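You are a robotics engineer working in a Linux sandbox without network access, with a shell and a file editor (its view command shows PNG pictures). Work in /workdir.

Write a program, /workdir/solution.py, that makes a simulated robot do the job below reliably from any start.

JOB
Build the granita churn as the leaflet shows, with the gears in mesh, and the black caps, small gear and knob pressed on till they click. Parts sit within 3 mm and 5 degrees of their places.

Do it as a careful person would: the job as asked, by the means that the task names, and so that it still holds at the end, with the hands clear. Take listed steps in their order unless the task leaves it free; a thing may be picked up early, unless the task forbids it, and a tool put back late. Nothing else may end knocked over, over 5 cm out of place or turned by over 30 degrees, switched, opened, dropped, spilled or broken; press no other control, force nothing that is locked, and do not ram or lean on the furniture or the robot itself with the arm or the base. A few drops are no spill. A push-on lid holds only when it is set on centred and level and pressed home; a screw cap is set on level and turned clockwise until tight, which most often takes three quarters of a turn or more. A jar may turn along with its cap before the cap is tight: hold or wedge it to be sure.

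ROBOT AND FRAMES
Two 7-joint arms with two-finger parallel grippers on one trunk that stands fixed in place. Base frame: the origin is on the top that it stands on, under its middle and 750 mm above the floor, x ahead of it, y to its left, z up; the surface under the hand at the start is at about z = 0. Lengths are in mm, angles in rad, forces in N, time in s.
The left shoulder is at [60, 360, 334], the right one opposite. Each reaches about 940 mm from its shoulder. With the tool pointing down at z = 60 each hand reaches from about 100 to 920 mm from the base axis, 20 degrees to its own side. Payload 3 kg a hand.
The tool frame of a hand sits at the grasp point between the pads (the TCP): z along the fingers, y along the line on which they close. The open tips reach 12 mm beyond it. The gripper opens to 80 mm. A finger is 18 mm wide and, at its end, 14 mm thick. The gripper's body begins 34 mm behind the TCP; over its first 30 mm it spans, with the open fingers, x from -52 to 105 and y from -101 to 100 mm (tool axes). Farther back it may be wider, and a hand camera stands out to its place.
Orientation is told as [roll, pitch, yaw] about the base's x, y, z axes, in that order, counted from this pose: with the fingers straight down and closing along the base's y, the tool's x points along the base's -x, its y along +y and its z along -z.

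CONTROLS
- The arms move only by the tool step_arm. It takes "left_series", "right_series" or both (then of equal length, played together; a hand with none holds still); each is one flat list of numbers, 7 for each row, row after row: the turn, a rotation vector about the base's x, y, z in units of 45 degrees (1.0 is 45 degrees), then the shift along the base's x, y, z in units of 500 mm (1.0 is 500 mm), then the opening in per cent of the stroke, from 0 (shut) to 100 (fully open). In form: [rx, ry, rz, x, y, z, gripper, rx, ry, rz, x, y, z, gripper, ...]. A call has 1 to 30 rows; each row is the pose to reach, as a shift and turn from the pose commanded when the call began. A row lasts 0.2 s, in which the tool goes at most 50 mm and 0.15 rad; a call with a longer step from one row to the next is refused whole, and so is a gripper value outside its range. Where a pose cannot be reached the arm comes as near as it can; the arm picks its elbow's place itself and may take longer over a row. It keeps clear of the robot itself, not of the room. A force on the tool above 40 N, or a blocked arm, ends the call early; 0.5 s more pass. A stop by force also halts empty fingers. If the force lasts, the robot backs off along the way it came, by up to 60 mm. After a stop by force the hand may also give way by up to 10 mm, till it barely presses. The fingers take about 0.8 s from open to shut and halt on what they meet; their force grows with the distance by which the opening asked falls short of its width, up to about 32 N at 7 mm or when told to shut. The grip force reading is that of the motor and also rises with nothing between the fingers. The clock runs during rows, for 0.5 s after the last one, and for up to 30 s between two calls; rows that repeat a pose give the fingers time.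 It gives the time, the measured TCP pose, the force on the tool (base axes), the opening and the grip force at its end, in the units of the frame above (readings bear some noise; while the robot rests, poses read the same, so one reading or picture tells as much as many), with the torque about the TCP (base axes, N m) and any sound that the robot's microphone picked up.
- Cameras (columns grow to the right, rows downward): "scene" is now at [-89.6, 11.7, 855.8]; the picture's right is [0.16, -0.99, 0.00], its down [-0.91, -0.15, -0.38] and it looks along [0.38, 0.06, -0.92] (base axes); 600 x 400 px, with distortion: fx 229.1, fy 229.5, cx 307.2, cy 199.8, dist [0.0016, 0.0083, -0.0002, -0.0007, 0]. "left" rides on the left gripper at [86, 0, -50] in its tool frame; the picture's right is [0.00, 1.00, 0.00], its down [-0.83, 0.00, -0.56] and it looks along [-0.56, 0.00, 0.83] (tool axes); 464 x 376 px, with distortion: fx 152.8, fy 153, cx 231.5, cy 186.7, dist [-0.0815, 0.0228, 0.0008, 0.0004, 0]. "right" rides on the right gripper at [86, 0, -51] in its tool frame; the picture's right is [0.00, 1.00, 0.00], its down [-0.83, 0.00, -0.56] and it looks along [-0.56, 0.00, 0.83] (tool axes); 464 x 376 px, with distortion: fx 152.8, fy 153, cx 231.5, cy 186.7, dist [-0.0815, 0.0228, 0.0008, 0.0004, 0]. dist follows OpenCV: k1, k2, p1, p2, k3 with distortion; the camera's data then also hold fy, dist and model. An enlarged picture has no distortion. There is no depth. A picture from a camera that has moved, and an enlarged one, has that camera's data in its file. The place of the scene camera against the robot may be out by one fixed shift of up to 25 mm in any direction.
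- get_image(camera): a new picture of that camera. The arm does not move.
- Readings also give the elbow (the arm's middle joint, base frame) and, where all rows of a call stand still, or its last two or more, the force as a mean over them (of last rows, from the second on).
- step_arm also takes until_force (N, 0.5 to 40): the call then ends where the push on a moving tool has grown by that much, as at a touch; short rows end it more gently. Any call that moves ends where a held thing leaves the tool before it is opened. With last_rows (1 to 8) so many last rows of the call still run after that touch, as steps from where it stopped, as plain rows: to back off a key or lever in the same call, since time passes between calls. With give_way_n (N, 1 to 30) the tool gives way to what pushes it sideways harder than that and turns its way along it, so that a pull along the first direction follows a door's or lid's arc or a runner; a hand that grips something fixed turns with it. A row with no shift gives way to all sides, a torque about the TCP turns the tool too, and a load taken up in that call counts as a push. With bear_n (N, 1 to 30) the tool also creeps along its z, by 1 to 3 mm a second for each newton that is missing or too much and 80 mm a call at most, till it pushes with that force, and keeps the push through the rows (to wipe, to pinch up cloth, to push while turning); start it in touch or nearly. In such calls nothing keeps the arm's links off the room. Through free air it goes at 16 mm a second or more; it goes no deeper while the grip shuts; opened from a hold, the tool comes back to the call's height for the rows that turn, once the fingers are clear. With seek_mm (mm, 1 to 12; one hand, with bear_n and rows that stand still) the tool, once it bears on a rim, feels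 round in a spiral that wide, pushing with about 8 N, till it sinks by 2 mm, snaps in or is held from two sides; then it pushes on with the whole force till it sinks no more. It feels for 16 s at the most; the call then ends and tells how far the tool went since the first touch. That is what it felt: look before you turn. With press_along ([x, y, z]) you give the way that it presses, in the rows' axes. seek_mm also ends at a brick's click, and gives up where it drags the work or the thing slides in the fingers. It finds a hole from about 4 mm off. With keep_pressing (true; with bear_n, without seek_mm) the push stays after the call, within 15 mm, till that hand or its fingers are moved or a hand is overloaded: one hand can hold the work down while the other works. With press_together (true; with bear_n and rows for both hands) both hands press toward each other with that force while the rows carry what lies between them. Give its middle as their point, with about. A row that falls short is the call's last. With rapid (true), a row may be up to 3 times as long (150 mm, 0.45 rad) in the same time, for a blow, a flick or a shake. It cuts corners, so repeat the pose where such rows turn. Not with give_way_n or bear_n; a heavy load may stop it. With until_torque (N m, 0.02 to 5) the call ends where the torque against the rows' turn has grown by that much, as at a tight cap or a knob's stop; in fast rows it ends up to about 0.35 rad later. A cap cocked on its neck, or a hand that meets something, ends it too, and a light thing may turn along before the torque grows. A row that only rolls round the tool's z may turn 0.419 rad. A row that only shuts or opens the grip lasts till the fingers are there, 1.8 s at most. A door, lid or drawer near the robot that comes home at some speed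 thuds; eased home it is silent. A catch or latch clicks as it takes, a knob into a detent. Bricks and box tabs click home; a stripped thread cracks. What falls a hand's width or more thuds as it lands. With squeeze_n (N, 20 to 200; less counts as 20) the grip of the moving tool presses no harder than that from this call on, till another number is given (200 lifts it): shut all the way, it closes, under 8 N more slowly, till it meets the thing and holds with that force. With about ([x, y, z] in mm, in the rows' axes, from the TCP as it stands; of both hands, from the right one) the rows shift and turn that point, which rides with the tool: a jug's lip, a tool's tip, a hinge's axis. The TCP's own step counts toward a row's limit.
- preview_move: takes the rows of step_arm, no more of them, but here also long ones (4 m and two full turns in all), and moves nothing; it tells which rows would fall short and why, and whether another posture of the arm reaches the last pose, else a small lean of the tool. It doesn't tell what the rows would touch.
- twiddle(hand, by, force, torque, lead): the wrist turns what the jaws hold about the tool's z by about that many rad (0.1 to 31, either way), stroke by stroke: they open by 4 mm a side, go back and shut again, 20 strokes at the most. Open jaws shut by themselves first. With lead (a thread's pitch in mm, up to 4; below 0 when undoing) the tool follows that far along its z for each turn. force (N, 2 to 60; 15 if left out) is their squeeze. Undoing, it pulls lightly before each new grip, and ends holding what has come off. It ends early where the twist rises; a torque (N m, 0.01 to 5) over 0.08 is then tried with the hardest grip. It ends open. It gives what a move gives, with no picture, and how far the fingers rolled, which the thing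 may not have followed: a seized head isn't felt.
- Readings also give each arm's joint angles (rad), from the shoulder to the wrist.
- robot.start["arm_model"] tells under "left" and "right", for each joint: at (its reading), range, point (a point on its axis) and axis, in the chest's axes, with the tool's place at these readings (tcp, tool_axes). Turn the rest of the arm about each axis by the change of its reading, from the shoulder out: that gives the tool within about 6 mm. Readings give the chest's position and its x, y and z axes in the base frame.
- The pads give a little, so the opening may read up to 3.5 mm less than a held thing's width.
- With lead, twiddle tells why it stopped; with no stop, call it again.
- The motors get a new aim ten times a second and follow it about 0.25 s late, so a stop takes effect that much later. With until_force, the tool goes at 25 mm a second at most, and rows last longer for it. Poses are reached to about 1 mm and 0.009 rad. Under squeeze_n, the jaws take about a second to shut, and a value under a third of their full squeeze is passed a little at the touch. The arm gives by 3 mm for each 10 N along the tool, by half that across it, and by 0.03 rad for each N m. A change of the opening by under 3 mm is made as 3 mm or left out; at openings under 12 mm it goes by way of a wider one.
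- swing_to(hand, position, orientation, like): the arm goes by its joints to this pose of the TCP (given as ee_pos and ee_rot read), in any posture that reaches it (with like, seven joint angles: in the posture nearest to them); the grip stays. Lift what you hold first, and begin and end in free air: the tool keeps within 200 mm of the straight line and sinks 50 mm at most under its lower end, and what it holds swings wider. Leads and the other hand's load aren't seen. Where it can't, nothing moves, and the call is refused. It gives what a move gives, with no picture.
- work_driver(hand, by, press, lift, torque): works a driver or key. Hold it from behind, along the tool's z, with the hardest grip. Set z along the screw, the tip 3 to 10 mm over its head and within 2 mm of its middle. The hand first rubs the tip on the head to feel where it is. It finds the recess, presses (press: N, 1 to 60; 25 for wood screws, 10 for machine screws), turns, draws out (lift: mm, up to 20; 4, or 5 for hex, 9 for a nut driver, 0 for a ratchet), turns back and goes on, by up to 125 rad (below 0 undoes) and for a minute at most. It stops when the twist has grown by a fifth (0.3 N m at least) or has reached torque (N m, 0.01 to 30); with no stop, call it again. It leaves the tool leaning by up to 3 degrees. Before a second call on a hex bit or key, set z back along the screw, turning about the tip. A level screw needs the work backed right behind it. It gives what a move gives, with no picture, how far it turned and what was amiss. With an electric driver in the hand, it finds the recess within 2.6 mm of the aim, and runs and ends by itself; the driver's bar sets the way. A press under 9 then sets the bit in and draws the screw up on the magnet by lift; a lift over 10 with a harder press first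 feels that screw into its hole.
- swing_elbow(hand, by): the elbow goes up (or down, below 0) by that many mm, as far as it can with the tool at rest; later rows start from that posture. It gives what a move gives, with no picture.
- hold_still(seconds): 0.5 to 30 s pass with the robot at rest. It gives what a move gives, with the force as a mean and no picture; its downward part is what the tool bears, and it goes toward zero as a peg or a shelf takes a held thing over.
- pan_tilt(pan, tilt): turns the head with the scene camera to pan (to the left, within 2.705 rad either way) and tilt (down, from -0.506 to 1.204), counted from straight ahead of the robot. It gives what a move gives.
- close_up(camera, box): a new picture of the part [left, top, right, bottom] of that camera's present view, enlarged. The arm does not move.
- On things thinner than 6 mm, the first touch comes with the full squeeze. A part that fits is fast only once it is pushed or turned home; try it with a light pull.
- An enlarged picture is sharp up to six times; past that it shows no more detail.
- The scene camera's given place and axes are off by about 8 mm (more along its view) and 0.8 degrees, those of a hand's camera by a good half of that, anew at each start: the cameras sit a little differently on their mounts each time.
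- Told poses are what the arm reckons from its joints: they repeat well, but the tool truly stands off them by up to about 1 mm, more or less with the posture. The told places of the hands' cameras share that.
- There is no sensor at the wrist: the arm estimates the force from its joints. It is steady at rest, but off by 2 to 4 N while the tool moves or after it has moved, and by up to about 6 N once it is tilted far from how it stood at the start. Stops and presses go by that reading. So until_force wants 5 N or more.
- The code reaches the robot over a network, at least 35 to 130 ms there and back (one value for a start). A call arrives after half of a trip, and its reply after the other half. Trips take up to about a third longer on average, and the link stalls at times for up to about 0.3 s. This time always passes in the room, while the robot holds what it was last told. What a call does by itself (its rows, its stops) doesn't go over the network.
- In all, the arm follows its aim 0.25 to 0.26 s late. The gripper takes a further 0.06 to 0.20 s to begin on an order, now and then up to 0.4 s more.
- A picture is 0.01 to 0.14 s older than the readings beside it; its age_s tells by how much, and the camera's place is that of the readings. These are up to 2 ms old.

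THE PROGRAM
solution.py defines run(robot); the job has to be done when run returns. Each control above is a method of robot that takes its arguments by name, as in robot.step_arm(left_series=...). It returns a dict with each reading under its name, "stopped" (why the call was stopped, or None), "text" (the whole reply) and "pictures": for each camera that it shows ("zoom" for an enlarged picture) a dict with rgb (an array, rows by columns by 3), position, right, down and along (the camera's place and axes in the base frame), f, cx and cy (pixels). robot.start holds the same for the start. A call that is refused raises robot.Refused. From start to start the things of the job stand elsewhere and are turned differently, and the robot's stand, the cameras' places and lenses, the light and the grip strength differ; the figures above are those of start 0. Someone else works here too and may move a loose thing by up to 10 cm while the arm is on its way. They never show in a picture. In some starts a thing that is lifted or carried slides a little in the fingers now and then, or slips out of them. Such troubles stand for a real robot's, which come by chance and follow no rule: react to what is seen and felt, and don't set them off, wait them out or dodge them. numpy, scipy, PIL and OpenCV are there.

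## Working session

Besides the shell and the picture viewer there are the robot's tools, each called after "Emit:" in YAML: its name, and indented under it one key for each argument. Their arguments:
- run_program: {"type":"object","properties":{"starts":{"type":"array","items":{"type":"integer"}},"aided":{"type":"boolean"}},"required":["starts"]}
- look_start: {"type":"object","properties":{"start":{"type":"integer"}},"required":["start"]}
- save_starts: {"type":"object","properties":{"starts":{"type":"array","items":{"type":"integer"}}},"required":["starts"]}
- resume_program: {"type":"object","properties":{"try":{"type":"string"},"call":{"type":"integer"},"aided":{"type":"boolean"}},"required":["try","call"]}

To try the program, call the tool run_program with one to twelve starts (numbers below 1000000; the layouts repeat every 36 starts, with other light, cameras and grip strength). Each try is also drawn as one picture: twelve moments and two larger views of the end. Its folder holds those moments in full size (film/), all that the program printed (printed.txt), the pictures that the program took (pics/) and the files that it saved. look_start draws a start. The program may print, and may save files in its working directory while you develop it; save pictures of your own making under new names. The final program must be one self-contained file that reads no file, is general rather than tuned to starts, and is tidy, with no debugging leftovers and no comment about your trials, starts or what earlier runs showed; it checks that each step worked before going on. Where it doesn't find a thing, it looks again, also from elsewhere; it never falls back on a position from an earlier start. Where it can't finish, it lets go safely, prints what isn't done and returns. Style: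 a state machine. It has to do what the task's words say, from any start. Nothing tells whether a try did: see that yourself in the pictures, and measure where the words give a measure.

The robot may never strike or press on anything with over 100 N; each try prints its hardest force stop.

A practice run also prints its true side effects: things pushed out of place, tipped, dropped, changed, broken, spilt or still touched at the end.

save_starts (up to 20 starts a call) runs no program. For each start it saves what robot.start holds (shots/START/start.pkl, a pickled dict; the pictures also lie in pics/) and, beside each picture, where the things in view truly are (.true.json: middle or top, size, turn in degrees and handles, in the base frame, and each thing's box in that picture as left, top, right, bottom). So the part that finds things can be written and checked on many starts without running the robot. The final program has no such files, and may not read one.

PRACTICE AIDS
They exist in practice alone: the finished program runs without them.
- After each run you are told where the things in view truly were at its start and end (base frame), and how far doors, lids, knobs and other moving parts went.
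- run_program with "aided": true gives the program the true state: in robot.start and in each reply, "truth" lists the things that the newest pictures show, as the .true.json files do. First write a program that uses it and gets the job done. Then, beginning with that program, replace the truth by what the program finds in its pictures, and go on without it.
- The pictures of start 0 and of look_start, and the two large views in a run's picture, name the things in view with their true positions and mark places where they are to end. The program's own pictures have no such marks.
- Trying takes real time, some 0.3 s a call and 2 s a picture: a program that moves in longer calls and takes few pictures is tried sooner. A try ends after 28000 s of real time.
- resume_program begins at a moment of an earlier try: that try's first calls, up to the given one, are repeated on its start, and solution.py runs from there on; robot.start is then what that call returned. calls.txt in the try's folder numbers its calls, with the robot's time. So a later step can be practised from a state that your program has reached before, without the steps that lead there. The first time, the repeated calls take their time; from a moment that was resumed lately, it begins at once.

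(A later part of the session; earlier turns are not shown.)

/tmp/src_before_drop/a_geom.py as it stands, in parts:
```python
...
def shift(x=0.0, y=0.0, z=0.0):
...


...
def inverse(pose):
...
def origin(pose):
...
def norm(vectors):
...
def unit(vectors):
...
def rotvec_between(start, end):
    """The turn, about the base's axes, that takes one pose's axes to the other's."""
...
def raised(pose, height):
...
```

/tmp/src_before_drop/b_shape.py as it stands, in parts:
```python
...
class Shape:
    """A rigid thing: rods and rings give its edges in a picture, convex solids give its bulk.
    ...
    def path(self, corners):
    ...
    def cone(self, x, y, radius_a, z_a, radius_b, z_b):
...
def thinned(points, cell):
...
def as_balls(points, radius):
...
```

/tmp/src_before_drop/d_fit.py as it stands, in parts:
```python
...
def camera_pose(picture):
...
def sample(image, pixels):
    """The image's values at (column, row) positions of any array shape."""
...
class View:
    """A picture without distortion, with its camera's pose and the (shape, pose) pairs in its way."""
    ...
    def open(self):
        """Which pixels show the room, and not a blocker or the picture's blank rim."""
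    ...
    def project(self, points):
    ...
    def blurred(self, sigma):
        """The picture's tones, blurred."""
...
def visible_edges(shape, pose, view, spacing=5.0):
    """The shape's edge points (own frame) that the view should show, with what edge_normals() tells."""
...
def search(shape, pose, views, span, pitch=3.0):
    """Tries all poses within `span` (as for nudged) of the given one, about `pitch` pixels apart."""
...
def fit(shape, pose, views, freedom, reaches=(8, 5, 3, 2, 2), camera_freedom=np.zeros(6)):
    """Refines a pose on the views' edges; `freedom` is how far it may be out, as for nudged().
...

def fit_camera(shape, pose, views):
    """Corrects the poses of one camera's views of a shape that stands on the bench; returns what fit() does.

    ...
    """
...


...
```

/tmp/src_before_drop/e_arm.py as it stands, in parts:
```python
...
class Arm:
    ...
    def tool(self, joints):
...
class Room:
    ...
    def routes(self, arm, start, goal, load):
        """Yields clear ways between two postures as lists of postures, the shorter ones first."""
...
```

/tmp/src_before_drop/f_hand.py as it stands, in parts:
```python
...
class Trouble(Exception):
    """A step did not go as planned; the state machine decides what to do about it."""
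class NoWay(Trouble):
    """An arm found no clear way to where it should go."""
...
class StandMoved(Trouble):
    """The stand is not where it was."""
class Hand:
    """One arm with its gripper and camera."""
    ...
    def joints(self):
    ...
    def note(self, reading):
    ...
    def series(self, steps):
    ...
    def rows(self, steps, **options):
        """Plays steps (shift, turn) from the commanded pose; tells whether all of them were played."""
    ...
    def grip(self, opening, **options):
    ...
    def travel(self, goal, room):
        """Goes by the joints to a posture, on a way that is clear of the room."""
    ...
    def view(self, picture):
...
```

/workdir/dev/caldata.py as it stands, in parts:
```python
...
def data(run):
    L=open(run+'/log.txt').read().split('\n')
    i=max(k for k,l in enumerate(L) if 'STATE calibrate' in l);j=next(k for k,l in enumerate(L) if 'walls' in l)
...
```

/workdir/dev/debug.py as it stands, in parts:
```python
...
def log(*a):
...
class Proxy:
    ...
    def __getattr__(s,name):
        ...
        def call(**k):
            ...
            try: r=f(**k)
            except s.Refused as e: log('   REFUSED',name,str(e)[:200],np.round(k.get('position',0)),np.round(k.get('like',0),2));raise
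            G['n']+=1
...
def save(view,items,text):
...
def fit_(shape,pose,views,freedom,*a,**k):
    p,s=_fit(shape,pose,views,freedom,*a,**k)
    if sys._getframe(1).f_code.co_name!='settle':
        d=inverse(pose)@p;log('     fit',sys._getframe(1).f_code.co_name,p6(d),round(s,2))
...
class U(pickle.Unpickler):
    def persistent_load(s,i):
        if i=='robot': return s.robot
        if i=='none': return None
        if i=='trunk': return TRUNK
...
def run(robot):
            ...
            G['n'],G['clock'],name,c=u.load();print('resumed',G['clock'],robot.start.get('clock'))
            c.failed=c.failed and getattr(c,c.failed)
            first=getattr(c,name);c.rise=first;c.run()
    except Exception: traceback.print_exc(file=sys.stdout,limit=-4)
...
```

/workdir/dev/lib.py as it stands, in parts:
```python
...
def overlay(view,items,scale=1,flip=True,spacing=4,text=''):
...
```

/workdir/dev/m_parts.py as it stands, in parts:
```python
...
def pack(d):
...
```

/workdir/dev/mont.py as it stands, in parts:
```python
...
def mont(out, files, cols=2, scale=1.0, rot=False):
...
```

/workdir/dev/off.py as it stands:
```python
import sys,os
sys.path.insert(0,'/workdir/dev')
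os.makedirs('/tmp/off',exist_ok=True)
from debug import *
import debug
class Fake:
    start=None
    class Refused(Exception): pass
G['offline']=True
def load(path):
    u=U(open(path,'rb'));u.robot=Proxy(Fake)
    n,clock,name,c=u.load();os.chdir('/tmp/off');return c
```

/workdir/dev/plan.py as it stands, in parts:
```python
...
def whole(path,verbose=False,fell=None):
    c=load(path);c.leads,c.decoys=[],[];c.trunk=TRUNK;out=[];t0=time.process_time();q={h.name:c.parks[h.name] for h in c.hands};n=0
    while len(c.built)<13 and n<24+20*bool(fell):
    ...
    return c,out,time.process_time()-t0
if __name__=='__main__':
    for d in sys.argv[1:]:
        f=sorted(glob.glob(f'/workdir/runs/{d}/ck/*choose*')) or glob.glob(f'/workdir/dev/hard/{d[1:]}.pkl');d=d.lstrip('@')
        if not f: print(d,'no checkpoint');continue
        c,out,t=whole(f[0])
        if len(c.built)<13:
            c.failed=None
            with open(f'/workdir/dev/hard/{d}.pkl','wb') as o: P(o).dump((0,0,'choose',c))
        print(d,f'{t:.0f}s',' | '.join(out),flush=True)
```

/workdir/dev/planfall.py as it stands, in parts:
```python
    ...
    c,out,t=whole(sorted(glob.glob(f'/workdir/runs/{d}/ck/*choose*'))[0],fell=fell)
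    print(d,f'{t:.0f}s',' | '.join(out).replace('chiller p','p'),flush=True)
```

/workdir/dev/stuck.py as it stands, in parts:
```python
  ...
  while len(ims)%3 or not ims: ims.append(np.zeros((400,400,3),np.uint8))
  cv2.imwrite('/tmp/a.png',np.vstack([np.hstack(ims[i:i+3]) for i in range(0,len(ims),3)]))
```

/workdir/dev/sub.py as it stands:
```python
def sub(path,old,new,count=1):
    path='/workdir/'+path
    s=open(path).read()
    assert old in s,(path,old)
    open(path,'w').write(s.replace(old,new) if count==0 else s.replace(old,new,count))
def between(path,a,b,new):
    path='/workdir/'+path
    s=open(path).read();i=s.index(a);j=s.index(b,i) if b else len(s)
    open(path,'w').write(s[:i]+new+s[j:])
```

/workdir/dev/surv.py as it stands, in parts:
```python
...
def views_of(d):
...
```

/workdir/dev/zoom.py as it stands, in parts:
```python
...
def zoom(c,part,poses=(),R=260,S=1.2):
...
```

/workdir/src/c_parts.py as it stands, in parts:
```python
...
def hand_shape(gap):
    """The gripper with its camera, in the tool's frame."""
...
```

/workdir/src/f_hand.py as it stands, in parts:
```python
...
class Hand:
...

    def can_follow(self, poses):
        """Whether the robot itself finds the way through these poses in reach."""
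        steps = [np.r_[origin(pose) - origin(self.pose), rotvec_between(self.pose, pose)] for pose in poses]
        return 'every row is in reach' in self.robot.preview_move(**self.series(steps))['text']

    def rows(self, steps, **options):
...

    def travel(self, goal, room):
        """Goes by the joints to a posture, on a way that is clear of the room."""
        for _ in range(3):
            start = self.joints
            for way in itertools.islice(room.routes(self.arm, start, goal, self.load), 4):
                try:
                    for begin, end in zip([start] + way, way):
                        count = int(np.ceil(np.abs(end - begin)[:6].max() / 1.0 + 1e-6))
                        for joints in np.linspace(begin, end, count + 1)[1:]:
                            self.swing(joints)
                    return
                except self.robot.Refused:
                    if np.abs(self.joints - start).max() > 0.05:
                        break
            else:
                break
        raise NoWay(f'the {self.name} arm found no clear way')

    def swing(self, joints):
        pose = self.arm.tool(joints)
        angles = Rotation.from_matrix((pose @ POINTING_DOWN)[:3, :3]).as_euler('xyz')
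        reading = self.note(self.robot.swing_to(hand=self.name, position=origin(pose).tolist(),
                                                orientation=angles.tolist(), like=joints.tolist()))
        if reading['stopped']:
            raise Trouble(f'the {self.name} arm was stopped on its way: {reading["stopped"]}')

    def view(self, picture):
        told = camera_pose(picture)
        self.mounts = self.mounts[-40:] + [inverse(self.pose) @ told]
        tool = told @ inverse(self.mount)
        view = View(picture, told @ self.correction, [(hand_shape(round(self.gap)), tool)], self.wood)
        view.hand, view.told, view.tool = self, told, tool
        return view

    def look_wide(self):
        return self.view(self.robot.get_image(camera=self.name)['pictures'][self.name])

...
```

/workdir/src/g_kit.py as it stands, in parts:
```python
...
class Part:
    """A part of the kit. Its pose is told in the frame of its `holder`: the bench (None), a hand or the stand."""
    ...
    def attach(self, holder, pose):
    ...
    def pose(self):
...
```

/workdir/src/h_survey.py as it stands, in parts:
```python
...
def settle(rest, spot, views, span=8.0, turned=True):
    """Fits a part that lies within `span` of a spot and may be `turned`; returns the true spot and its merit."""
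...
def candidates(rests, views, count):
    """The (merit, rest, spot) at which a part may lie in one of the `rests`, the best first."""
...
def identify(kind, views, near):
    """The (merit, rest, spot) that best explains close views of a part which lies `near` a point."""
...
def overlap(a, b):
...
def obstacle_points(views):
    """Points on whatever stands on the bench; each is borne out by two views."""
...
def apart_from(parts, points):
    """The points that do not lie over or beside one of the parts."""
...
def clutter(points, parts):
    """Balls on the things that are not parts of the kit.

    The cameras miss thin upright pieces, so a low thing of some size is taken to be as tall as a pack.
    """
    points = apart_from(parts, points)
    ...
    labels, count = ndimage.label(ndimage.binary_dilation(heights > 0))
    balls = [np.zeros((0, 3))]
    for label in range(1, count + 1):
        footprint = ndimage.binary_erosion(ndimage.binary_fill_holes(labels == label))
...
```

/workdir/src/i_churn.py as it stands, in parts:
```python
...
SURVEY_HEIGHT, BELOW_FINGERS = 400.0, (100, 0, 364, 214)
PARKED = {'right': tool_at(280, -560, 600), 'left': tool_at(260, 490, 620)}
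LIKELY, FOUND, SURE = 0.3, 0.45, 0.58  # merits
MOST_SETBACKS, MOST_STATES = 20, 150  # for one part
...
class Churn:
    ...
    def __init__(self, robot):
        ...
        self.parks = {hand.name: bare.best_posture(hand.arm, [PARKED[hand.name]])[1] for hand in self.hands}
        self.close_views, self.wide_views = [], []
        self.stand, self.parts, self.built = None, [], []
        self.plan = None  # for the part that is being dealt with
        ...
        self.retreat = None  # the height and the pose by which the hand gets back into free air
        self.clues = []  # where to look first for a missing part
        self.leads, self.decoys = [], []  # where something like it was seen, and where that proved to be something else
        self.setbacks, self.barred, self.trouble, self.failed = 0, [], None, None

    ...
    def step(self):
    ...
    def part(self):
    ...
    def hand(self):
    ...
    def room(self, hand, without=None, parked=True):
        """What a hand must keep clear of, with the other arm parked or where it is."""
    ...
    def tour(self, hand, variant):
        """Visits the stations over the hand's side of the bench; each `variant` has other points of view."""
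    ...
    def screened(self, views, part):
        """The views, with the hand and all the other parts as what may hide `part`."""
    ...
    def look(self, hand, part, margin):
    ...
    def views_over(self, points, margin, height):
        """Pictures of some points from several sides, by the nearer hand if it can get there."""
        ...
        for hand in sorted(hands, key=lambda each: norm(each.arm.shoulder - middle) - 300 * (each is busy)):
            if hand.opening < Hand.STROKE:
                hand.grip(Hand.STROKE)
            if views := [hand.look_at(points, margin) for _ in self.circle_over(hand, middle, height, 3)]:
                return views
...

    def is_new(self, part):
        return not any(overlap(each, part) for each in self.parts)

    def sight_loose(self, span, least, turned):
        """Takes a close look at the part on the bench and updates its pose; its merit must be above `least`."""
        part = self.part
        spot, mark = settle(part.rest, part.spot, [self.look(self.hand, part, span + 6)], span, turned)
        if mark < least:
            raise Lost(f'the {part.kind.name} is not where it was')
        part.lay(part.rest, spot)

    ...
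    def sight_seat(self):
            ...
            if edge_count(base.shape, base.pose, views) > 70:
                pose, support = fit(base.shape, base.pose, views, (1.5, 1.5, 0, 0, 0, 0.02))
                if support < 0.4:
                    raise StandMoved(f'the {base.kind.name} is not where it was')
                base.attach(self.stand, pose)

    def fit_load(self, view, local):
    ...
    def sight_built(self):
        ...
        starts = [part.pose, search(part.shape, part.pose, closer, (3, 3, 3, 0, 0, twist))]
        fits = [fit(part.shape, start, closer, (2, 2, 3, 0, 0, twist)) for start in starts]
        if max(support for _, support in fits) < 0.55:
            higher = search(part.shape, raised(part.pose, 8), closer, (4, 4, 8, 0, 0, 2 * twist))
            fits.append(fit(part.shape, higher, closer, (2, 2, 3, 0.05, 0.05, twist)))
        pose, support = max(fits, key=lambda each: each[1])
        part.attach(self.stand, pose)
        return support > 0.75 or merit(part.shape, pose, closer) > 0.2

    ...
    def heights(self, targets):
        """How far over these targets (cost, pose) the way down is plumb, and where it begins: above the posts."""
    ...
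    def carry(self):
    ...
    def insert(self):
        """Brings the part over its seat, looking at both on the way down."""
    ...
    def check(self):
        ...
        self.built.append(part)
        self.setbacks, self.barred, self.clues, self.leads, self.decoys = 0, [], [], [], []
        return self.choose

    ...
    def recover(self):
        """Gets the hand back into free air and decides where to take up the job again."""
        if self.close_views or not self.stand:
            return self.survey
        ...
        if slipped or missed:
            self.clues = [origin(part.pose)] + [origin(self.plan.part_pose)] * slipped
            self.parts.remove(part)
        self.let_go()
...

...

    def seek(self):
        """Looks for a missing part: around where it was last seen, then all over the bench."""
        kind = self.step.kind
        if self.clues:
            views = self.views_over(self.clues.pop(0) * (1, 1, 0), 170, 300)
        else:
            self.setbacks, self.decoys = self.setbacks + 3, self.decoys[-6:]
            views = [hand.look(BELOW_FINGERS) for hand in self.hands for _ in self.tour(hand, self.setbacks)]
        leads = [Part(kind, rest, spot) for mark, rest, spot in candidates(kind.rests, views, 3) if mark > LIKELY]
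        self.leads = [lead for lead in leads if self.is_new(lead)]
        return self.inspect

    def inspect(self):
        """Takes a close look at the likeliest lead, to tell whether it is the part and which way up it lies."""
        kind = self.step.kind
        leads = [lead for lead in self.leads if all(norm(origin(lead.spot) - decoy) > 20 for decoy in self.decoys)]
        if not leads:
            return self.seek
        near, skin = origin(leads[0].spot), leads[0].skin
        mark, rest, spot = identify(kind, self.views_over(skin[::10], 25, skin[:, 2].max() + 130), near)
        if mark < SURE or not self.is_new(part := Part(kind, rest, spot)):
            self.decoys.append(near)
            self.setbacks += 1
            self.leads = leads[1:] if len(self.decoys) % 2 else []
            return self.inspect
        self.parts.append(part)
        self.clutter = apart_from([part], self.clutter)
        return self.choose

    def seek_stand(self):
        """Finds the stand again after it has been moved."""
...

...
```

```bash
cd /workdir/dev && cat > seattest.py <<'E'
from off import *
import json,re
from PIL import Image
def pic(f):
    d=json.load(open(f));d['rgb']=np.array(Image.open(f[:-4]+'png').convert('RGB'));return d
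def cases():
  for d in sorted(glob.glob('/workdir/runs/0[34]*')):
    for ck in sorted(glob.glob(d+'/ck/*insert*'))[::-1]:
        try: c=load(ck)
        except Exception as e: break
        if len(c.built)!=12: continue
        first=ck
        if c.hand.gap>25: continue
        h=c.hand;cam=origin(h.pose@h.mount);fs=sorted(glob.glob(d+'/pics/*zoom.json'),key=lambda f:int(os.path.basename(f).split('_')[0]))
        idx=[i for i,f in enumerate(fs) if norm(np.array(json.load(open(f))['position'])-cam)<1.2]
        if len(idx)<3: continue
        vs=[]
        for k in (idx[0]+2,idx[0]+5):
            p=pic(fs[k]);told=camera_pose(p);tool=told@inverse(h.mount)
            if norm(origin(told)-cam)>60: continue
            v=View(p,told@h.correction,[(hand_shape(round(h.gap)),tool)],h.wood);c.screened([v],c.base());vs.append(v)
        truth=None;lo=[f for f in sorted(glob.glob(d+'/ck/*lower*')) if f>ck]
        if lo:
            c2=load(lo[0]);L=open(d+'/log.txt').read();L=L[L.rfind('STATE press 12'):];m=re.search(r"-> \[([^\]]*)\].*snap",L[:L.find('STATE release')])
            if m: T=c2.hand.pose.copy();T[:3,3]=eval(m[1]);truth=origin(T@c2.part.local)
        yield os.path.basename(d),c,vs,truth
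if __name__=='__main__':
  ims=[]
  for name,c,vs,truth in cases():
    base=c.base();pin=lambda P:carry(P,(CRANK_RADIUS,0,12));ref=pin(base.pose) if truth is None else truth
    out=f'{name} {"T" if truth is not None else "-"} prior {(pin(base.pose)-ref)[:2].round(1)}'
    for label in ('old','z','search'):
        P=base.pose
        for v in vs:
            if label=='old': P,s=fit(base.shape,P,[v],(1.5,1.5,0,0,0,.02))
            else:
                fr=(1.5,1.5,1.5,0,0,.04)
                P,s=max((fit(base.shape,st,[v],fr) for st in ([P] if label=='z' else [P,search(base.shape,P,[v],(2,2,2,0,0,0))])),key=lambda e:e[1])
            out+=f' {s:.2f}'
        out+=f' {label} {(pin(P)-ref)[:2].round(1)} dz {P[2,3]-base.pose[2,3]:.1f} |'
    ims.append(overlay(vs[-1],[(base.shape,P)],text=name));print(out,flush=True)
  from mont import mont
  mont('/tmp/a.png',ims[-12:],4,.8)
E
timeout 550 python3 seattest.py
```

```text
037_start77 - prior [0. 0.] 0.64 0.50 old [1.4 0.3] dz 0.0 | 0.66 0.80 z [-0.5  0. ] dz -1.0 | 0.77 0.81 search [-0.6 -0. ] dz -1.0 |
037_start80 T prior [-1.6  1.6] 0.42 0.47 old [-0.3  0.4] dz 0.0 | 0.43 0.74 z [-0.1  0.2] dz 1.2 | 0.70 0.75 search [-0.2  0.6] dz 1.1 |
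039_start73 T prior [0.9 0.9] 0.59 0.62 old [ 0.2 -0.3] dz 0.0 | 0.61 0.70 z [0.4 1.1] dz 0.2 | 0.61 0.70 search [0.4 1.1] dz 0.2 |
039_start74 T prior [ 0.2 -0.7] 0.67 0.59 old [-0.6 -1.2] dz 0.0 | 0.65 0.70 z [ 0.1 -0.4] dz 0.3 | 0.66 0.74 search [0.3 0.6] dz 0.3 |
039_start89 T prior [-0.8 -2.7] 0.43 0.52 old [ 0.6 -0.5] dz 0.0 | 0.40 0.46 z [ 0.3 -1.2] dz 0.2 | 0.69 0.76 search [-1.   0.4] dz -0.3 |
039_start89 T prior [-1.4 -2.9] 0.39 old [-1.6 -3. ] dz 0.0 | 0.41 z [-0.8 -2. ] dz 0.8 | 0.70 search [-2.5 -2.4] dz -0.0 |
039_start90 T prior [-0.1 -2. ] 0.53 0.58 old [-0.  -0.5] dz 0.0 | 0.53 0.62 z [-0.6 -1.2] dz -0.5 | 0.72 0.68 search [-0.7 -2.1] dz -0.9 |
040_start105 T prior [-0.5  0.4] 0.73 0.74 old [-0.5  0.9] dz 0.0 | 0.75 0.74 z [-0.4  0.8] dz 0.1 | 0.76 0.75 search [-0.4  0.8] dz 0.1 |
040_start82 T prior [-0.8 -0.2] 0.42 0.43 old [-0.5 -0.5] dz 0.0 | 0.46 0.51 z [-0.6 -0.4] dz -0.4 | 0.62 0.64 search [-1.5 -1. ] dz -0.6 |
040_start91 T prior [ 0.5 -0.9] 0.50 0.67 old [-0.2  0.3] dz 0.0 | 0.58 0.66 z [-0.2  0.4] dz -0.9 | 0.72 0.64 search [-0.3  0.4] dz 1.6 |
040_start93 T prior [ 0.  -0.5] 0.52 0.61 old [ 0.2 -1. ] dz 0.0 | 0.63 0.66 z [ 1.1 -1.1] dz 0.3 | 0.63 0.66 search [ 1.1 -1.1] dz 0.3 |
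043_start64 T prior [0.7 0.5] 0.67 0.57 old [-0.3  0. ] dz 0.0 | 0.60 0.53 z [ 0.8 -0.4] dz 0.4 | 0.67 0.57 search [-0.3 -0. ] dz 0.1 |
043_start66 - prior [0. 0.] 0.45 0.44 old [1.3 0.6] dz 0.0 | 0.46 0.40 z [1.2 0.3] dz 0.1 | 0.76 0.67 search [ 0.7 -1.9] dz -0.8 |
043_start68 - prior [0. 0.] 0.38 old [-0.5  0.4] dz 0.0 | 0.39 z [-0.3  0.3] dz 0.2 | 0.73 search [0.3 1.7] dz 0.6 |
043_start71 T prior [-1.4  0.6] 0.40 old [-0.8  0.9] dz 0.0 | 0.40 z [-0.7  1. ] dz 0.2 | 0.59 search [0.5 0.2] dz 0.2 |
```

View /tmp/a.png

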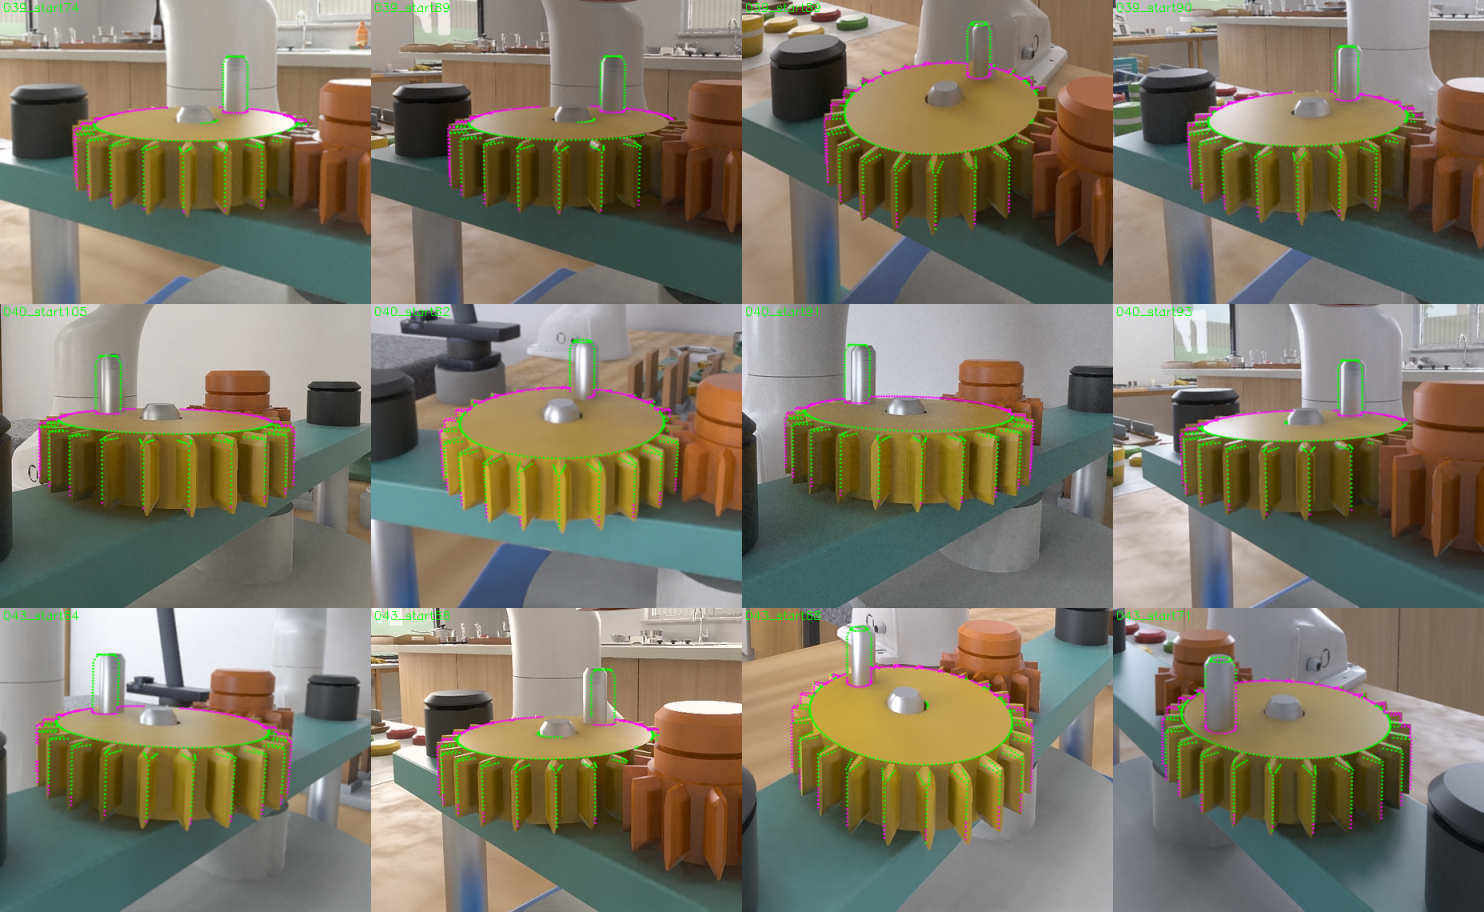

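```bash
cd /workdir/dev && cat > /tmp/pin.py <<'E'
import sys;sys.path.insert(0,'/workdir/dev')
from seattest import *
def pinshape(r=3):
    s=Shape(GREY);s.rod((0,0,13),(0,0,23.5),r);s.cone(0,0,r,13,r,23.5);return s
A=[];B=[]
for name,c,vs,truth in cases():
    base=c.base();P=base.pose
    for v in vs:
        fr=(1.5,1.5,1.5,0,0,.04)
        P,s=max((fit(base.shape,st,[v],fr) for st in [P,search(base.shape,P,[v],(2,2,2,0,0,0))]),key=lambda e:e[1])
        P,s=fit(base.shape,P,[v],(1.5,1.5,1.5,.01,.01,.04),(3,2,2))
        Q=P@shift(CRANK_RADIUS,0,0);eye=carry(inverse(Q),origin(v.pose));n=unit(np.cross(Z,eye*(1,1,0)))
        offs=np.arange(-1.5,1.51,.05);sc=[]
        for o in offs:
            T=Q@shift(*n*o);pts,nr,ex=visible_edges(pinshape(),T,v,2.0)
            if not len(pts): sc.append(0);continue
            px=v.project(carry(T,pts));im=v.blurred(.8);sc.append(np.sqrt(norm(sample(im,px+nr*.7)-sample(im,px-nr*.7))).mean())
        o=offs[np.argmax(sc)];print(name,round(s,2),n[:2].round(2),round(o,2),round(max(sc),2))
        if s>.6: A.append(n[:2]);B.append(o)
A=np.array(A);B=np.array(B);x=np.linalg.lstsq(A,B,rcond=None)[0];print(x,(B-A@x).round(2))
E
timeout 550 python3 /tmp/pin.py
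```

```text
037_start77 0.76 [ 0.29 -0.96] -1.2 0.31
037_start77 0.81 [ 0.29 -0.96] -1.2 0.32
037_start80 0.68 [ 0.52 -0.85] 0.95 0.34
037_start80 0.73 [ 0.52 -0.85] 0.0 0.52
039_start73 0.67 [ 0.79 -0.61] -1.05 0.19
039_start73 0.69 [ 0.8 -0.6] 1.35 0.16
039_start74 0.67 [ 0.52 -0.85] 0.8 0.29
039_start74 0.73 [ 0.53 -0.85] 0.1 0.33
039_start89 0.72 [ 0.54 -0.84] 0.75 0.28
039_start89 0.79 [ 0.53 -0.85] 0.05 0.41
039_start89 0.68 [ 0.5  -0.86] 1.25 0.26
039_start90 0.71 [ 0.51 -0.86] 1.0 0.32
039_start90 0.69 [ 0.52 -0.86] 0.8 0.36
040_start105 0.77 [-0.71 -0.71] 1.15 0.37
040_start105 0.75 [-0.71 -0.71] 1.3 0.34
040_start82 0.63 [ 0.26 -0.96] 1.3 0.4
040_start82 0.61 [ 0.27 -0.96] 1.3 0.36
040_start91 0.77 [-0.66 -0.75] 1.5 0.38
040_start91 0.74 [-0.67 -0.74] 1.5 0.55
040_start93 0.66 [ 0.62 -0.79] 1.05 0.3
040_start93 0.67 [ 0.62 -0.78] 0.9 0.39
043_start64 0.69 [-0.72 -0.69] 1.45 0.38
043_start64 0.59 [-0.73 -0.68] 1.5 0.37
043_start66 0.74 [ 0.65 -0.76] 0.55 0.21
043_start66 0.68 [ 0.66 -0.75] -1.35 0.34
043_start68 0.76 [-0.68 -0.73] 1.1 0.48
043_start71 0.62 [-0.84  0.54] -0.3 0.53
[-0.72 -0.96] [-1.91 -1.91  0.51 -0.44 -1.07  1.35  0.36 -0.34  0.33 -0.38  0.79  0.54  0.35 -0.03  0.12  0.57  0.57  0.31  0.31  0.74  0.6   0.27  0.29 -1.6  -0.09 -0.39]
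```

```bash
cd /workdir/dev && python3 - <<'E'
from sub import *
f='src/i_churn.py'
sub(f,"LIKELY, FOUND, SURE = 0.3, 0.45, 0.58  # merits","LIKELY, FOUND = 0.28, 0.45  # merits")
sub(f,"            if hand.opening < Hand.STROKE:\n                hand.grip(Hand.STROKE)\n            if views","            if hand.opening < Hand.STROKE and not hand.held_gap:\n                hand.grip(Hand.STROKE)\n            if views")
sub(f,"""                pose, support = fit(base.shape, base.pose, views, (1.5, 1.5, 0, 0, 0, 0.02))
                if support < 0.4:
                    raise StandMoved(f'the {base.kind.name} is not where it was')
                base.attach(self.stand, pose)
""","""                starts = base.pose, search(base.shape, base.pose, views, (2.5, 2.5, 2, 0, 0, 0))
                pose, support = best_fit(base.shape, starts, views, (1.5, 1.5, 1.5, 0, 0, 0.04))
                if support < 0.35:
                    raise StandMoved(f'the {base.kind.name} is not where it was')
                base.attach(self.stand, pose)
""")
sub(f,"""        fits = [fit(part.shape, start, closer, (2, 2, 3, 0, 0, twist)) for start in starts]
        if max(support for _, support in fits) < 0.55:
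            higher = search(part.shape, raised(part.pose, 8), closer, (4, 4, 8, 0, 0, 2 * twist))
            fits.append(fit(part.shape, higher, closer, (2, 2, 3, 0.05, 0.05, twist)))
        pose, support = max(fits, key=lambda each: each[1])
""","""        pose, support = best_fit(part.shape, starts, closer, (2, 2, 3, 0, 0, twist))
        if support < 0.55:
            higher = search(part.shape, raised(part.pose, 8), closer, (4, 4, 8, 0, 0, 2 * twist))
            pose, support = best_fit(part.shape, (pose, higher), closer, (2, 2, 3, 0.05, 0.05, twist))
""")
sub('src/d_fit.py',"def fit_camera(","""def best_fit(shape, starts, views, freedom):
    return max((fit(shape, start, views, freedom) for start in starts), key=lambda each: each[1])


def fit_camera(""")
sub(f,"""        self.clues = []  # where to look first for a missing part
""","""        self.traces, self.clues = [], []  # where a missing part was last, and those of these places not yet searched
""")
sub(f,"""    def is_new(self, part):
        return not any(overlap(each, part) for each in self.parts)
""","""    def is_new(self, part):
        return not any(overlap(each, part) for each in self.parts)

    def doubt(self, find):
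        \"\"\"What to take off a find's merit for being far from the missing part's traces, or there from the start.\"\"\"
        if not self.is_new(find):
            return 1.0
        away = min((norm(origin(find.spot) - trace) for trace in self.traces), default=100)
        return 0.3 * settle(find.rest, find.spot, self.close_views, 3, False)[1] + away / 5000 if away > 40 else 0.0
""")
sub(f,"        self.close_views, self.wide_views = [], []\n        return self.choose","        self.wide_views = []\n        return self.choose")
sub(f,"if self.close_views or not self.stand:","if self.wide_views or not self.stand:")
sub(f,"        self.setbacks, self.barred, self.clues, self.leads, self.decoys = 0, [], [], [], []\n",
"        self.setbacks, self.barred, self.traces, self.clues, self.decoys = 0, [], [], [], []\n")
sub(f,"""            self.clues = [origin(part.pose)] + [origin(self.plan.part_pose)] * slipped
""","""            self.traces = [origin(pose) * (1, 1, 0) for pose in [part.pose] + [self.plan.part_pose] * slipped]
            self.clues, self.decoys = list(self.traces), []
""")
between(f,"    def seek(self):","    def seek_stand",'''    def seek(self):
        """Looks for a missing part: around where it was last seen, then all over the bench."""
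        kind = self.step.kind
        if self.clues:
            views = self.views_over(self.clues.pop(0), 170, 300)
        else:
            self.setbacks, self.decoys = self.setbacks + 3, self.decoys[-3:]
            views = [hand.look(BELOW_FINGERS) for hand in self.hands for _ in self.tour(hand, self.setbacks)]
        finds = [(mark, Part(kind, rest, spot)) for mark, rest, spot in candidates(kind.rests, views, 3) if mark > LIKELY]
        finds = sorted(((mark - self.doubt(find), find) for mark, find in finds), key=lambda each: -each[0])
        self.leads = [find for mark, find in finds if mark > LIKELY]
        return self.inspect

    def inspect(self):
        """Takes a close look at the likeliest lead, to tell whether it is the part and which way up it lies."""
        kind = self.step.kind
        leads = [lead for lead in self.leads if all(norm(origin(lead.spot) - decoy) > 20 for decoy in self.decoys)]
        if not leads:
            return self.seek
        near, skin = origin(leads[0].spot), leads[0].skin
        mark, rest, spot = identify(kind, self.views_over(skin[::10], 25, skin[:, 2].max() + 130), near)
        if mark < FOUND or mark - self.doubt(part := Part(kind, rest, spot)) < FOUND:
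            self.decoys.append(near)
            self.setbacks += 1
            return self.inspect if len(self.decoys) % 2 else self.seek
        self.parts.append(part)
        self.clutter = apart_from([part], self.clutter)
        return self.choose

''')
f='src/h_survey.py'
sub(f,"""    The cameras miss thin upright pieces, so a low thing of some size is taken to be as tall as a pack.
""","""    The cameras miss thin upright pieces, so a low thing of some size is taken to be as tall as a pack,
    and anything that is well out of the hands' way as taller than the stand.
""")
between(f,"    balls = [np.zeros((0, 3))]\n    for label",None,'''    kit, balls = cKDTree(np.vstack([part.skin[:, :2] for part in parts])), [np.zeros((0, 3))]
    for label in range(1, count + 1):
        footprint = ndimage.binary_erosion(ndimage.binary_fill_holes(labels == label))
        if footprint.sum() < 12:
            continue
        places, tops = BENCH[0, 0] + 8 * np.argwhere(footprint), heights[footprint]
        tops = np.maximum(tops, np.where(kit.query(places)[0] > 170, 210, 88 * (np.percentile(tops, 90) < 150)))
        balls += [np.c_[places, tops * share] for share in np.linspace(1, 0.1, 9)]
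    balls = np.vstack(balls)
    return as_balls(thinned(balls[balls[:, 2] > 0], 8.0), 6.0)
''')
f='src/f_hand.py'
sub(f,'''    def can_follow(self, poses):
        """Whether the robot itself finds the way through these poses in reach."""
        steps = [np.r_[origin(pose) - origin(self.pose), rotvec_between(self.pose, pose)] for pose in poses]
        return 'every row is in reach' in self.robot.preview_move(**self.series(steps))['text']
''','''    def steps_to(self, poses):
        return [np.r_[origin(pose) - origin(self.pose), rotvec_between(self.pose, pose)] for pose in poses]

    def can_follow(self, poses):
        """Whether the robot itself finds the way through these poses in reach."""
        return 'every row is in reach' in self.robot.preview_move(**self.series(self.steps_to(poses)))['text']
''')
between(f,"    def travel(","    def view(",'''    def travel(self, goal, room):
        """Goes by the joints to a posture, on a way that is clear of the room."""
        for _ in range(3):
            start = self.joints
            for way in itertools.islice(room.routes(self.arm, start, goal, self.load), 4):
                postures = [joints for begin, end in zip([start] + way, way) for joints in np.linspace(
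                    begin, end, 2 + int(np.abs(end - begin)[:6].max()))[1:]]
                if all(self.swing(joints) or self.glide(joints) for joints in postures):
                    return
                if np.abs(self.joints - start).max() > 0.05:
                    break
            else:
                break
        raise NoWay(f'the {self.name} arm found no clear way')

    def swing(self, joints):
        """Has the robot swing the arm to a posture; tells whether it would."""
        pose = self.arm.tool(joints)
        angles = Rotation.from_matrix((pose @ POINTING_DOWN)[:3, :3]).as_euler('xyz')
        try:
            reading = self.robot.swing_to(hand=self.name, position=origin(pose).tolist(), orientation=angles.tolist(),
                                          like=joints.tolist())
        except self.robot.Refused:
            return False
        if self.note(reading)['stopped']:
            raise Trouble(f'the {self.name} arm was stopped on its way: {reading["stopped"]}')
        return True

    def glide(self, joints):
        """The same by rows, which the robot plays closer to its trunk than it will swing."""
        count = 1 + int(np.abs(joints - self.joints).sum() / 0.05)
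        poses = [self.arm.tool(each) for each in np.linspace(self.joints, joints, count + 1)[1:]]
        return all(self.can_follow(poses[done:done + 30]) and self.rows(self.steps_to(poses[done:done + 30]))
                   for done in range(0, count, 30))

''')
sub('dev/plan.py',"c.leads,c.decoys=[],[];","c.leads,c.decoys,c.traces=[],[],[];c.close_views=[];")
sub('dev/debug.py',"        if i=='none': return None","        if i=='none': return None")
sub('dev/debug.py',"            c.failed=c.failed and getattr(c,c.failed)\n","            c.failed=c.failed and getattr(c,c.failed);c.close_views=[];c.traces=getattr(c,'traces',[])\n")
sub('dev/debug.py',"if sys._getframe(1).f_code.co_name!='settle':","if sys._getframe(1).f_code.co_name not in('settle',):")
sub('dev/planfall.py',"    print(d,","""    if len(c.built)<13:
        c.failed=None
        with open(f'/workdir/dev/hard/f{seed}_{d}.pkl','wb') as o: P(o).dump((0,0,'choose',c))
    print(d,""")
E
cat surv.py; grep -n "clutter" plan.py off.py
```

```text
"""Offline: map_bench from views.pkl."""
from off import *
import resource
def views_of(d):
    cl,wd,seen=pickle.load(open(f'/workdir/runs/{d}/views.pkl','rb'));out=[]
    for vs in (cl,wd):
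        out.append([View(p,pose,[(hand_shape(80),tool)],wood) for p,pose,tool,wood in vs])
    return out[0],out[1],seen
def redo(d):
    c=load('/workdir/runs/025_start2/ck/0076_choose.pkl');c.close_views,c.wide_views,seen=views_of(d)
    debug.SEEN.clear();debug.SEEN.update(seen)
    if os.path.exists('log.txt'): os.remove('log.txt')
    c.find_stand();bench_limits(c.wide_views);c.map_bench();return c
if __name__=='__main__':
    print('rss0',resource.getrusage(0).ru_maxrss//1024,time.process_time())
    c=redo(sys.argv[1]);print('rss',resource.getrusage(0).ru_maxrss//1024,time.process_time())
    print(open('log.txt').read()[-1500:])
```

```bash
cd /workdir/dev && python3 - <<'E'
from sub import *
f='src/f_hand.py'
sub(f,'''        return all(self.can_follow(poses[done:done + 30]) and self.rows(self.steps_to(poses[done:done + 30]))
                   for done in range(0, count, 30))
''','''        for done in range(0, count, 30):
            if not self.can_follow(poses[done:done + 30]):
                return False
            if not self.rows(self.steps_to(poses[done:done + 30])):
                raise Trouble(f'the {self.name} arm was stopped on its way')
        return True
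''')
E
cat > relay.py <<'E'
"""Offline: one checkpoint for each layout, with the clutter rebuilt by the present code -> dev/lay/L.pkl"""
from off import *
from surv import views_of
os.makedirs('/workdir/dev/lay',exist_ok=True)
runs={}
for f in sorted(glob.glob('/workdir/runs/*/views.pkl')):
    d=f.split('/')[-2]
    if glob.glob(f'/workdir/runs/{d}/ck/*choose*') and d[:3]!='042' or int(d.split('start')[1])%36 not in runs and glob.glob(f'/workdir/runs/{d}/ck/*choose*'): runs[int(d.split('start')[1])%36]=d
print(sorted(runs.items()))
for L in map(int,sys.argv[1:]):
    if L not in runs: print('none',L);continue
    d=runs[L];c=load(sorted(glob.glob(f'/workdir/runs/{d}/ck/*choose*'))[0]);cache=f'/workdir/dev/lay/{d}.npy'
    if not os.path.exists(cache): np.save(cache,obstacle_points(views_of(d)[1]))
    n=len(c.clutter);c.clutter=clutter(np.load(cache),c.parts);c.failed=None
    with open(f'/workdir/dev/lay/{L}.pkl','wb') as o: P(o).dump((0,0,'choose',c))
    print(L,d,len(c.parts),n,len(c.clutter),flush=True)
E
(timeout 560 python3 relay.py $(seq 0 17) > /tmp/r0.txt 2>&1 &) ; timeout 560 python3 relay.py $(seq 18 35) > /tmp/r1.txt 2>&1; sleep 15; cat /tmp/r0.txt; tail -n +2 /tmp/r1.txt
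```

```text
[(0, '039_start72'), (1, '039_start73'), (2, '039_start74'), (3, '037_start75'), (4, '036_start40'), (5, '037_start77'), (6, '040_start78'), (7, '036_start43'), (8, '037_start80'), (9, '037_start81'), (10, '040_start82'), (11, '037_start83'), (12, '036_start48'), (13, '036_start49'), (14, '036_start50'), (15, '035_start51'), (16, '036_start52'), (17, '039_start89'), (18, '039_start90'), (19, '040_start91'), (20, '034_start56'), (21, '040_start93'), (22, '034_start58'), (27, '043_start63'), (28, '043_start64'), (29, '043_start101'), (30, '043_start66'), (31, '043_start139'), (32, '043_start68'), (33, '040_start105'), (34, '040_start106'), (35, '043_start71')]
0 039_start72 14 19907 21396
1 039_start73 14 20731 21779
2 039_start74 14 21243 20553
3 037_start75 14 22208 21651
4 036_start40 14 18553 18931
5 037_start77 14 19286 19939
6 040_start78 14 16552 18650
7 036_start43 14 21769 19243
8 037_start80 14 21634 21170
9 037_start81 14 21198 22068
10 040_start82 14 15228 19530
11 037_start83 14 20091 19565
12 036_start48 14 15863 19131
13 036_start49 14 19147 19091
14 036_start50 14 17773 20086
18 039_start90 14 18096 19092
19 040_start91 14 17420 21089
20 034_start56 14 18644 20157
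21 040_start93 14 16945 18197
22 034_start58 14 22720 22631
none 23
none 24
none 25
none 26
27 043_start63 14 19365 22297
28 043_start64 14 15539 17878
29 043_start101 14 16777 20038
30 043_start66 14 17711 19535
31 043_start139 14 12965 18823
32 043_start68 14 18392 21048
33 040_start105 14 16192 19579
34 040_start106 14 19132 20903
35 043_start71 14 16520 22360
```

```bash
cd /workdir/dev && python3 - <<'E'
from sub import *
sub('dev/plan.py',"f=sorted(glob.glob(f'/workdir/runs/{d}/ck/*choose*')) or","f=glob.glob(f'/workdir/dev/lay/{d}.pkl') or sorted(glob.glob(f'/workdir/runs/{d}/ck/*choose*')) or")
sub('dev/planfall.py',"sorted(glob.glob(f'/workdir/runs/{d}/ck/*choose*'))[0]","f'/workdir/dev/lay/{d}.pkl'")
E
sleep 20; ls lay/*.pkl | wc -l; (timeout 570 python3 plan.py $(seq 0 17) > /tmp/r0.txt 2>&1 &) ; timeout 540 python3 plan.py 18 19 20 21 22 27 28 29 30 31 32 33 34 35 > /tmp/r1.txt 2>&1; sleep 10; cat /tmp/r0.txt /tmp/r1.txt | sed 's/chiller p/p/g' | cut -c1-330
```

```text
32
0 19s p r c4.5 g1.8 w20 l11/11 1s | can r c4.1 g2.5 w4 l0/0 2s | lid r c4.5 g2.0 w27 l32/32 3s | cap>b0 l c9.7 g3.5 w19 l36/36 4s | knob>b0 l c8.4 g5.5 w18 l0/0 3s | knob l c2.9 g0.4 w18 l37/51 1s
1 27s p r c4.3 g1.2 w66 l23/23 1s | can r c4.1 g2.5 w4 l0/0 2s | bridge>b0 l c8.7 g6.8 w8 l34/34 4s | knob>b0 r c9.1 g5.5 w18 l0/0 3s | knob r c4.3 g0.4 w18 l37/51 1s
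2 33s p r c4.1 g0.7 w66 l11/11 1s | p>b0 r c4.1 g0.8 w66 l11/11 2s | can r c4.1 g2.5 w4 l0/0 2s | cap>b0 l c5.5 g1.0 w19 l23/23 8s | knob>b0 r c10.5 g6.0 w18 l11/11 3s | knob r c1.9 g0.4 w18 l37/51 1s
3 20s p r c5.2 g1.2 w66 l23/23 1s | can r c4.1 g2.5 w4 l0/0 2s | cap>b0 l c7.5 g2.0 w19 l32/32 5s | knob l c3.7 g0.4 w18 l37/51 1s
4 61s p>b0 r c3.9 g0.0 w20 l0/0 5s | can l c4.2 g3.0 w4 l11/11 3s | bridge>b0 l c8.7 g5.6 w8 l11/11 23s NOROUTE2 | bridge>b0 l c8.6 g5.6 w8 l11/11 9s | cap l c4.2 g0.6 w19 l11/11 4s | knob>b0 l c14.0 g10.3 w18 skew0.3 l11/11 3s | knob r c2.1 g0.4 w18 l37/51 1s
5 31s p r c4.1 g0.6 w20 l11/11 3s | p>b0 r c4.2 g1.4 w66 l23/23 4s | can l c4.1 g2.5 w4 l0/0 3s | bridge>b0 r c6.7 g5.6 w8 l11/11 3s | TUG cap [21. 36.] by cap l g35.1 c2.1 5s | knob r c3.0 g0.4 w18 l37/51 1s
6 83s p l c4.1 g0.5 w20 l11/11 3s | p r c5.0 g1.7 w20 l11/11 1s | p r c5.0 g2.0 w66 l32/32 3s | p>b0 l c4.9 g1.4 w66 l23/23 2s | can r c4.6 g3.0 w4 l11/11 3s | bridge>b0 l c9.3 g7.8 w30 l34/34 9s | cap>b0 r c9.9 g2.6 w19 l54/54 5s | TUG stand [-75.   0.] by pack r g1.2 c2.5 16s | large gea>b0 r c4.0 g0.0 w50 l0/0 9s | TUG stand 
7 23s can l c4.1 g2.5 w4 l0/0 2s | bridge>b0 r c9.0 g7.0 w30 l23/23 3s | cap r c5.4 g2.2 w19 l46/46 2s | knob>b0 r c11.6 g6.0 w18 l11/11 2s | knob r c2.1 g0.4 w18 l37/51 0s
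8 18s p>b0 r c5.4 g2.0 w66 l32/32 2s | can r c4.1 g2.5 w4 l0/0 1s | cap>b0 l c11.0 g3.5 w19 l36/36 4s | knob r c2.6 g0.0 w18 l45/43 1s
9 17s p l c4.0 g1.2 w66 l23/23 0s | can l c4.1 g2.5 w4 l0/0 2s | bridge r c5.2 g4.5 w30 l23/23 1s | knob>b0 r c18.2 g11.1 w33 l54/54 2s | knob l c2.4 g0.4 w18 l37/51 0s
10 42s p r c4.4 g1.2 w66 l23/23 1s | p r c4.2 g1.2 w66 l23/23 1s | TUG stand [ 36. -21.] by pack r g0.7 c6.8 6s | p>b0 r c9.1 g2.2 w66 l46/46 3s | can r c4.3 g2.5 w4 l0/0 1s | small gea r c4.4 g2.4 w16 l50/50 2s | TUG stand [ 0. 75.] by pack r g1.2 c19.6 10s | knob>b0 r c22.8 g14.4 w18 skew-0.65 l54/54 2s | knob r c1.9 g0.0 w18 
11 18s p l c5.4 g1.7 w20 l11/11 0s | can l c4.1 g2.5 w4 l0/0 3s | small gea r c4.8 g2.6 w16 l54/54 1s | knob>b0 r c14.0 g8.4 w18 l46/46 3s | knob l c3.7 g0.0 w18 l45/43 1s
12 26s p r c4.1 g1.2 w66 l23/23 1s | can r c4.1 g2.5 w4 l0/0 2s | cap l c4.8 g1.2 w19 l23/23 2s | large gea>b0 r c2.8 g0.0 w50 l0/0 6s | knob>b0 r c10.2 g8.5 w33 l0/0 2s | knob r c4.0 g0.4 w18 l37/51 1s
13 19s can r c4.1 g2.5 w4 l0/0 1s | bridge>b0 l c7.8 g5.6 w8 l11/11 5s | cap l c4.3 g1.0 w19 l23/23 2s | knob r c3.8 g0.0 w18 l45/43 0s
14 30s p>b0 r c3.6 g1.2 w20 l23/23 2s | can r c4.1 g2.5 w4 l0/0 2s | bridge>b0 l c7.5 g4.5 w30 l23/23 4s | large gea>b0 l c3.2 g1.2 w50 l23/23 7s | knob l c4.4 g0.4 w18 l37/51 1s
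18 20s p l c4.5 g0.7 w66 l11/11 1s | can l c4.1 g2.5 w4 l0/0 2s | cap l c4.1 g1.2 w19 l23/23 2s | knob>b0 l c16.6 g10.9 w18 skew-0.3 l23/23 4s | knob l c2.5 g0.4 w18 l37/51 1s
19 54s p>b0 r c5.1 g2.2 w66 l46/46 3s | can r c4.4 g2.5 w4 l0/0 2s | bridge>b0 r c6.5 g4.5 w30 l23/23 3s | TUG stand [-110.    0.] by pack l g0.7 c3.1 29s | knob>b0 l c11.1 g6.0 w18 l11/11 3s | knob r c2.2 g0.4 w18 l37/51 0s
20 19s p>b0 r c4.7 g2.2 w66 l46/46 3s | can l c4.2 g2.5 w4 l0/0 1s | bridge>b0 r c7.9 g6.5 w30 l11/11 2s | knob>b0 l c13.6 g9.7 w33 l23/23 2s | knob l c2.8 g0.4 w18 l37/51 1s
21 38s p r c4.1 g1.2 w66 l23/23 2s | can r c4.1 g2.5 w4 l0/0 2s | TUG stand [-42.   0.] by pack r g0.7 c2.1 14s | knob>b0 l c17.9 g11.7 w18 skew-0.65 l11/11 4s | knob r c2.2 g0.4 w18 l37/51 1s
22 22s p r c4.9 g1.2 w66 l23/23 1s | can r c4.2 g2.5 w4 l0/0 2s | bridge>b0 l c7.2 g6.0 w8 l23/23 3s | knob r c2.1 g0.4 w18 l37/51 1s
27 20s p>b0 r c3.9 g1.2 w20 l23/23 3s | can r c4.1 g2.5 w4 l0/0 3s | knob r c2.1 g0.4 w18 l37/51 0s
28 40s p r c4.7 g1.0 w20 l23/23 1s | p>b0 r c6.3 g2.2 w20 l46/46 4s | p r c4.4 g1.7 w20 l11/11 1s | can r c4.3 g2.5 w4 l0/0 2s | bridge>b0 r c9.0 g6.2 w8 l23/23 9s | knob r c1.9 g0.4 w18 l37/51 1s
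29 32s p r c4.5 g0.6 w20 l11/11 1s | p>b0 r c6.9 g2.8 w66 l36/36 4s | p l c4.2 g1.2 w66 l23/23 1s | can l c4.2 g2.5 w4 l0/0 2s | cap r c4.4 g1.8 w19 l34/34 3s | large gea>b0 l c8.8 g2.8 w50 l36/36 6s | knob r c2.7 g0.4 w18 l37/51 0s
30 28s p>b0 r c8.1 g1.8 w20 l11/11 3s | p r c4.5 g1.7 w20 l11/11 1s | can r c4.1 g2.5 w4 l0/0 2s | knob>b0 r c15.1 g9.7 w33 l23/23 4s | knob r c2.3 g0.4 w18 l37/51 1s
31 68s p r c4.1 g1.2 w66 l23/23 1s | p r c4.5 g1.8 w20 l11/11 1s | can r c4.2 g3.0 w4 l11/11 2s | TUG stand [42.  0.] by pack r g1.2 c8.7 21s | bridge>b0 r c9.4 g5.3 w30 l34/34 9s | TUG cap [ 36. -21.] by cap r g37.9 c4.0 10s | cap>b0 r c5.4 g2.2 w19 l46/46 10s | knob r c3.1 g0.4 w18 l37/51 1s
32 20s p>b0 r c3.7 g1.2 w20 l23/23 2s | can r c4.4 g2.5 w4 l0/0 2s | bridge>b0 r c7.2 g5.0 w8 l0/0 3s | knob l c1.9 g0.4 w18 l37/51 0s
33 29s TRIM pack 1s | p>b0 l c7.4 g2.4 w66 l50/50 2s | can l c4.3 g3.0 w4 l11/11 3s | bridge>b0 l c5.9 g4.5 w30 l23/23 4s | cap>b0 r c5.2 g1.2 w19 l23/23 4s | knob>b0 l c14.4 g10.7 w18 skew-0.3 l23/23 3s | knob l c1.8 g0.4 w18 l37/51 0s
34 43s p>b0 r c6.6 g2.6 w66 l54/54 7s | p r c4.3 g1.2 w66 l23/23 1s | can r c4.1 g2.5 w4 l0/0 1s | small gea l c4.3 g2.6 w16 l54/54 2s | TUG stand [-38.  65.] by pack r g1.2 c11.8 16s | knob>b0 r c15.2 g9.1 w33 l11/11 2s | knob r c3.7 g0.4 w18 l37/51 0s
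35 24s p>b0 r c5.2 g2.0 w20 l32/32 3s | can r c4.1 g2.5 w4 l0/0 2s | knob r c3.0 g0.4 w18 l37/51 0s
```

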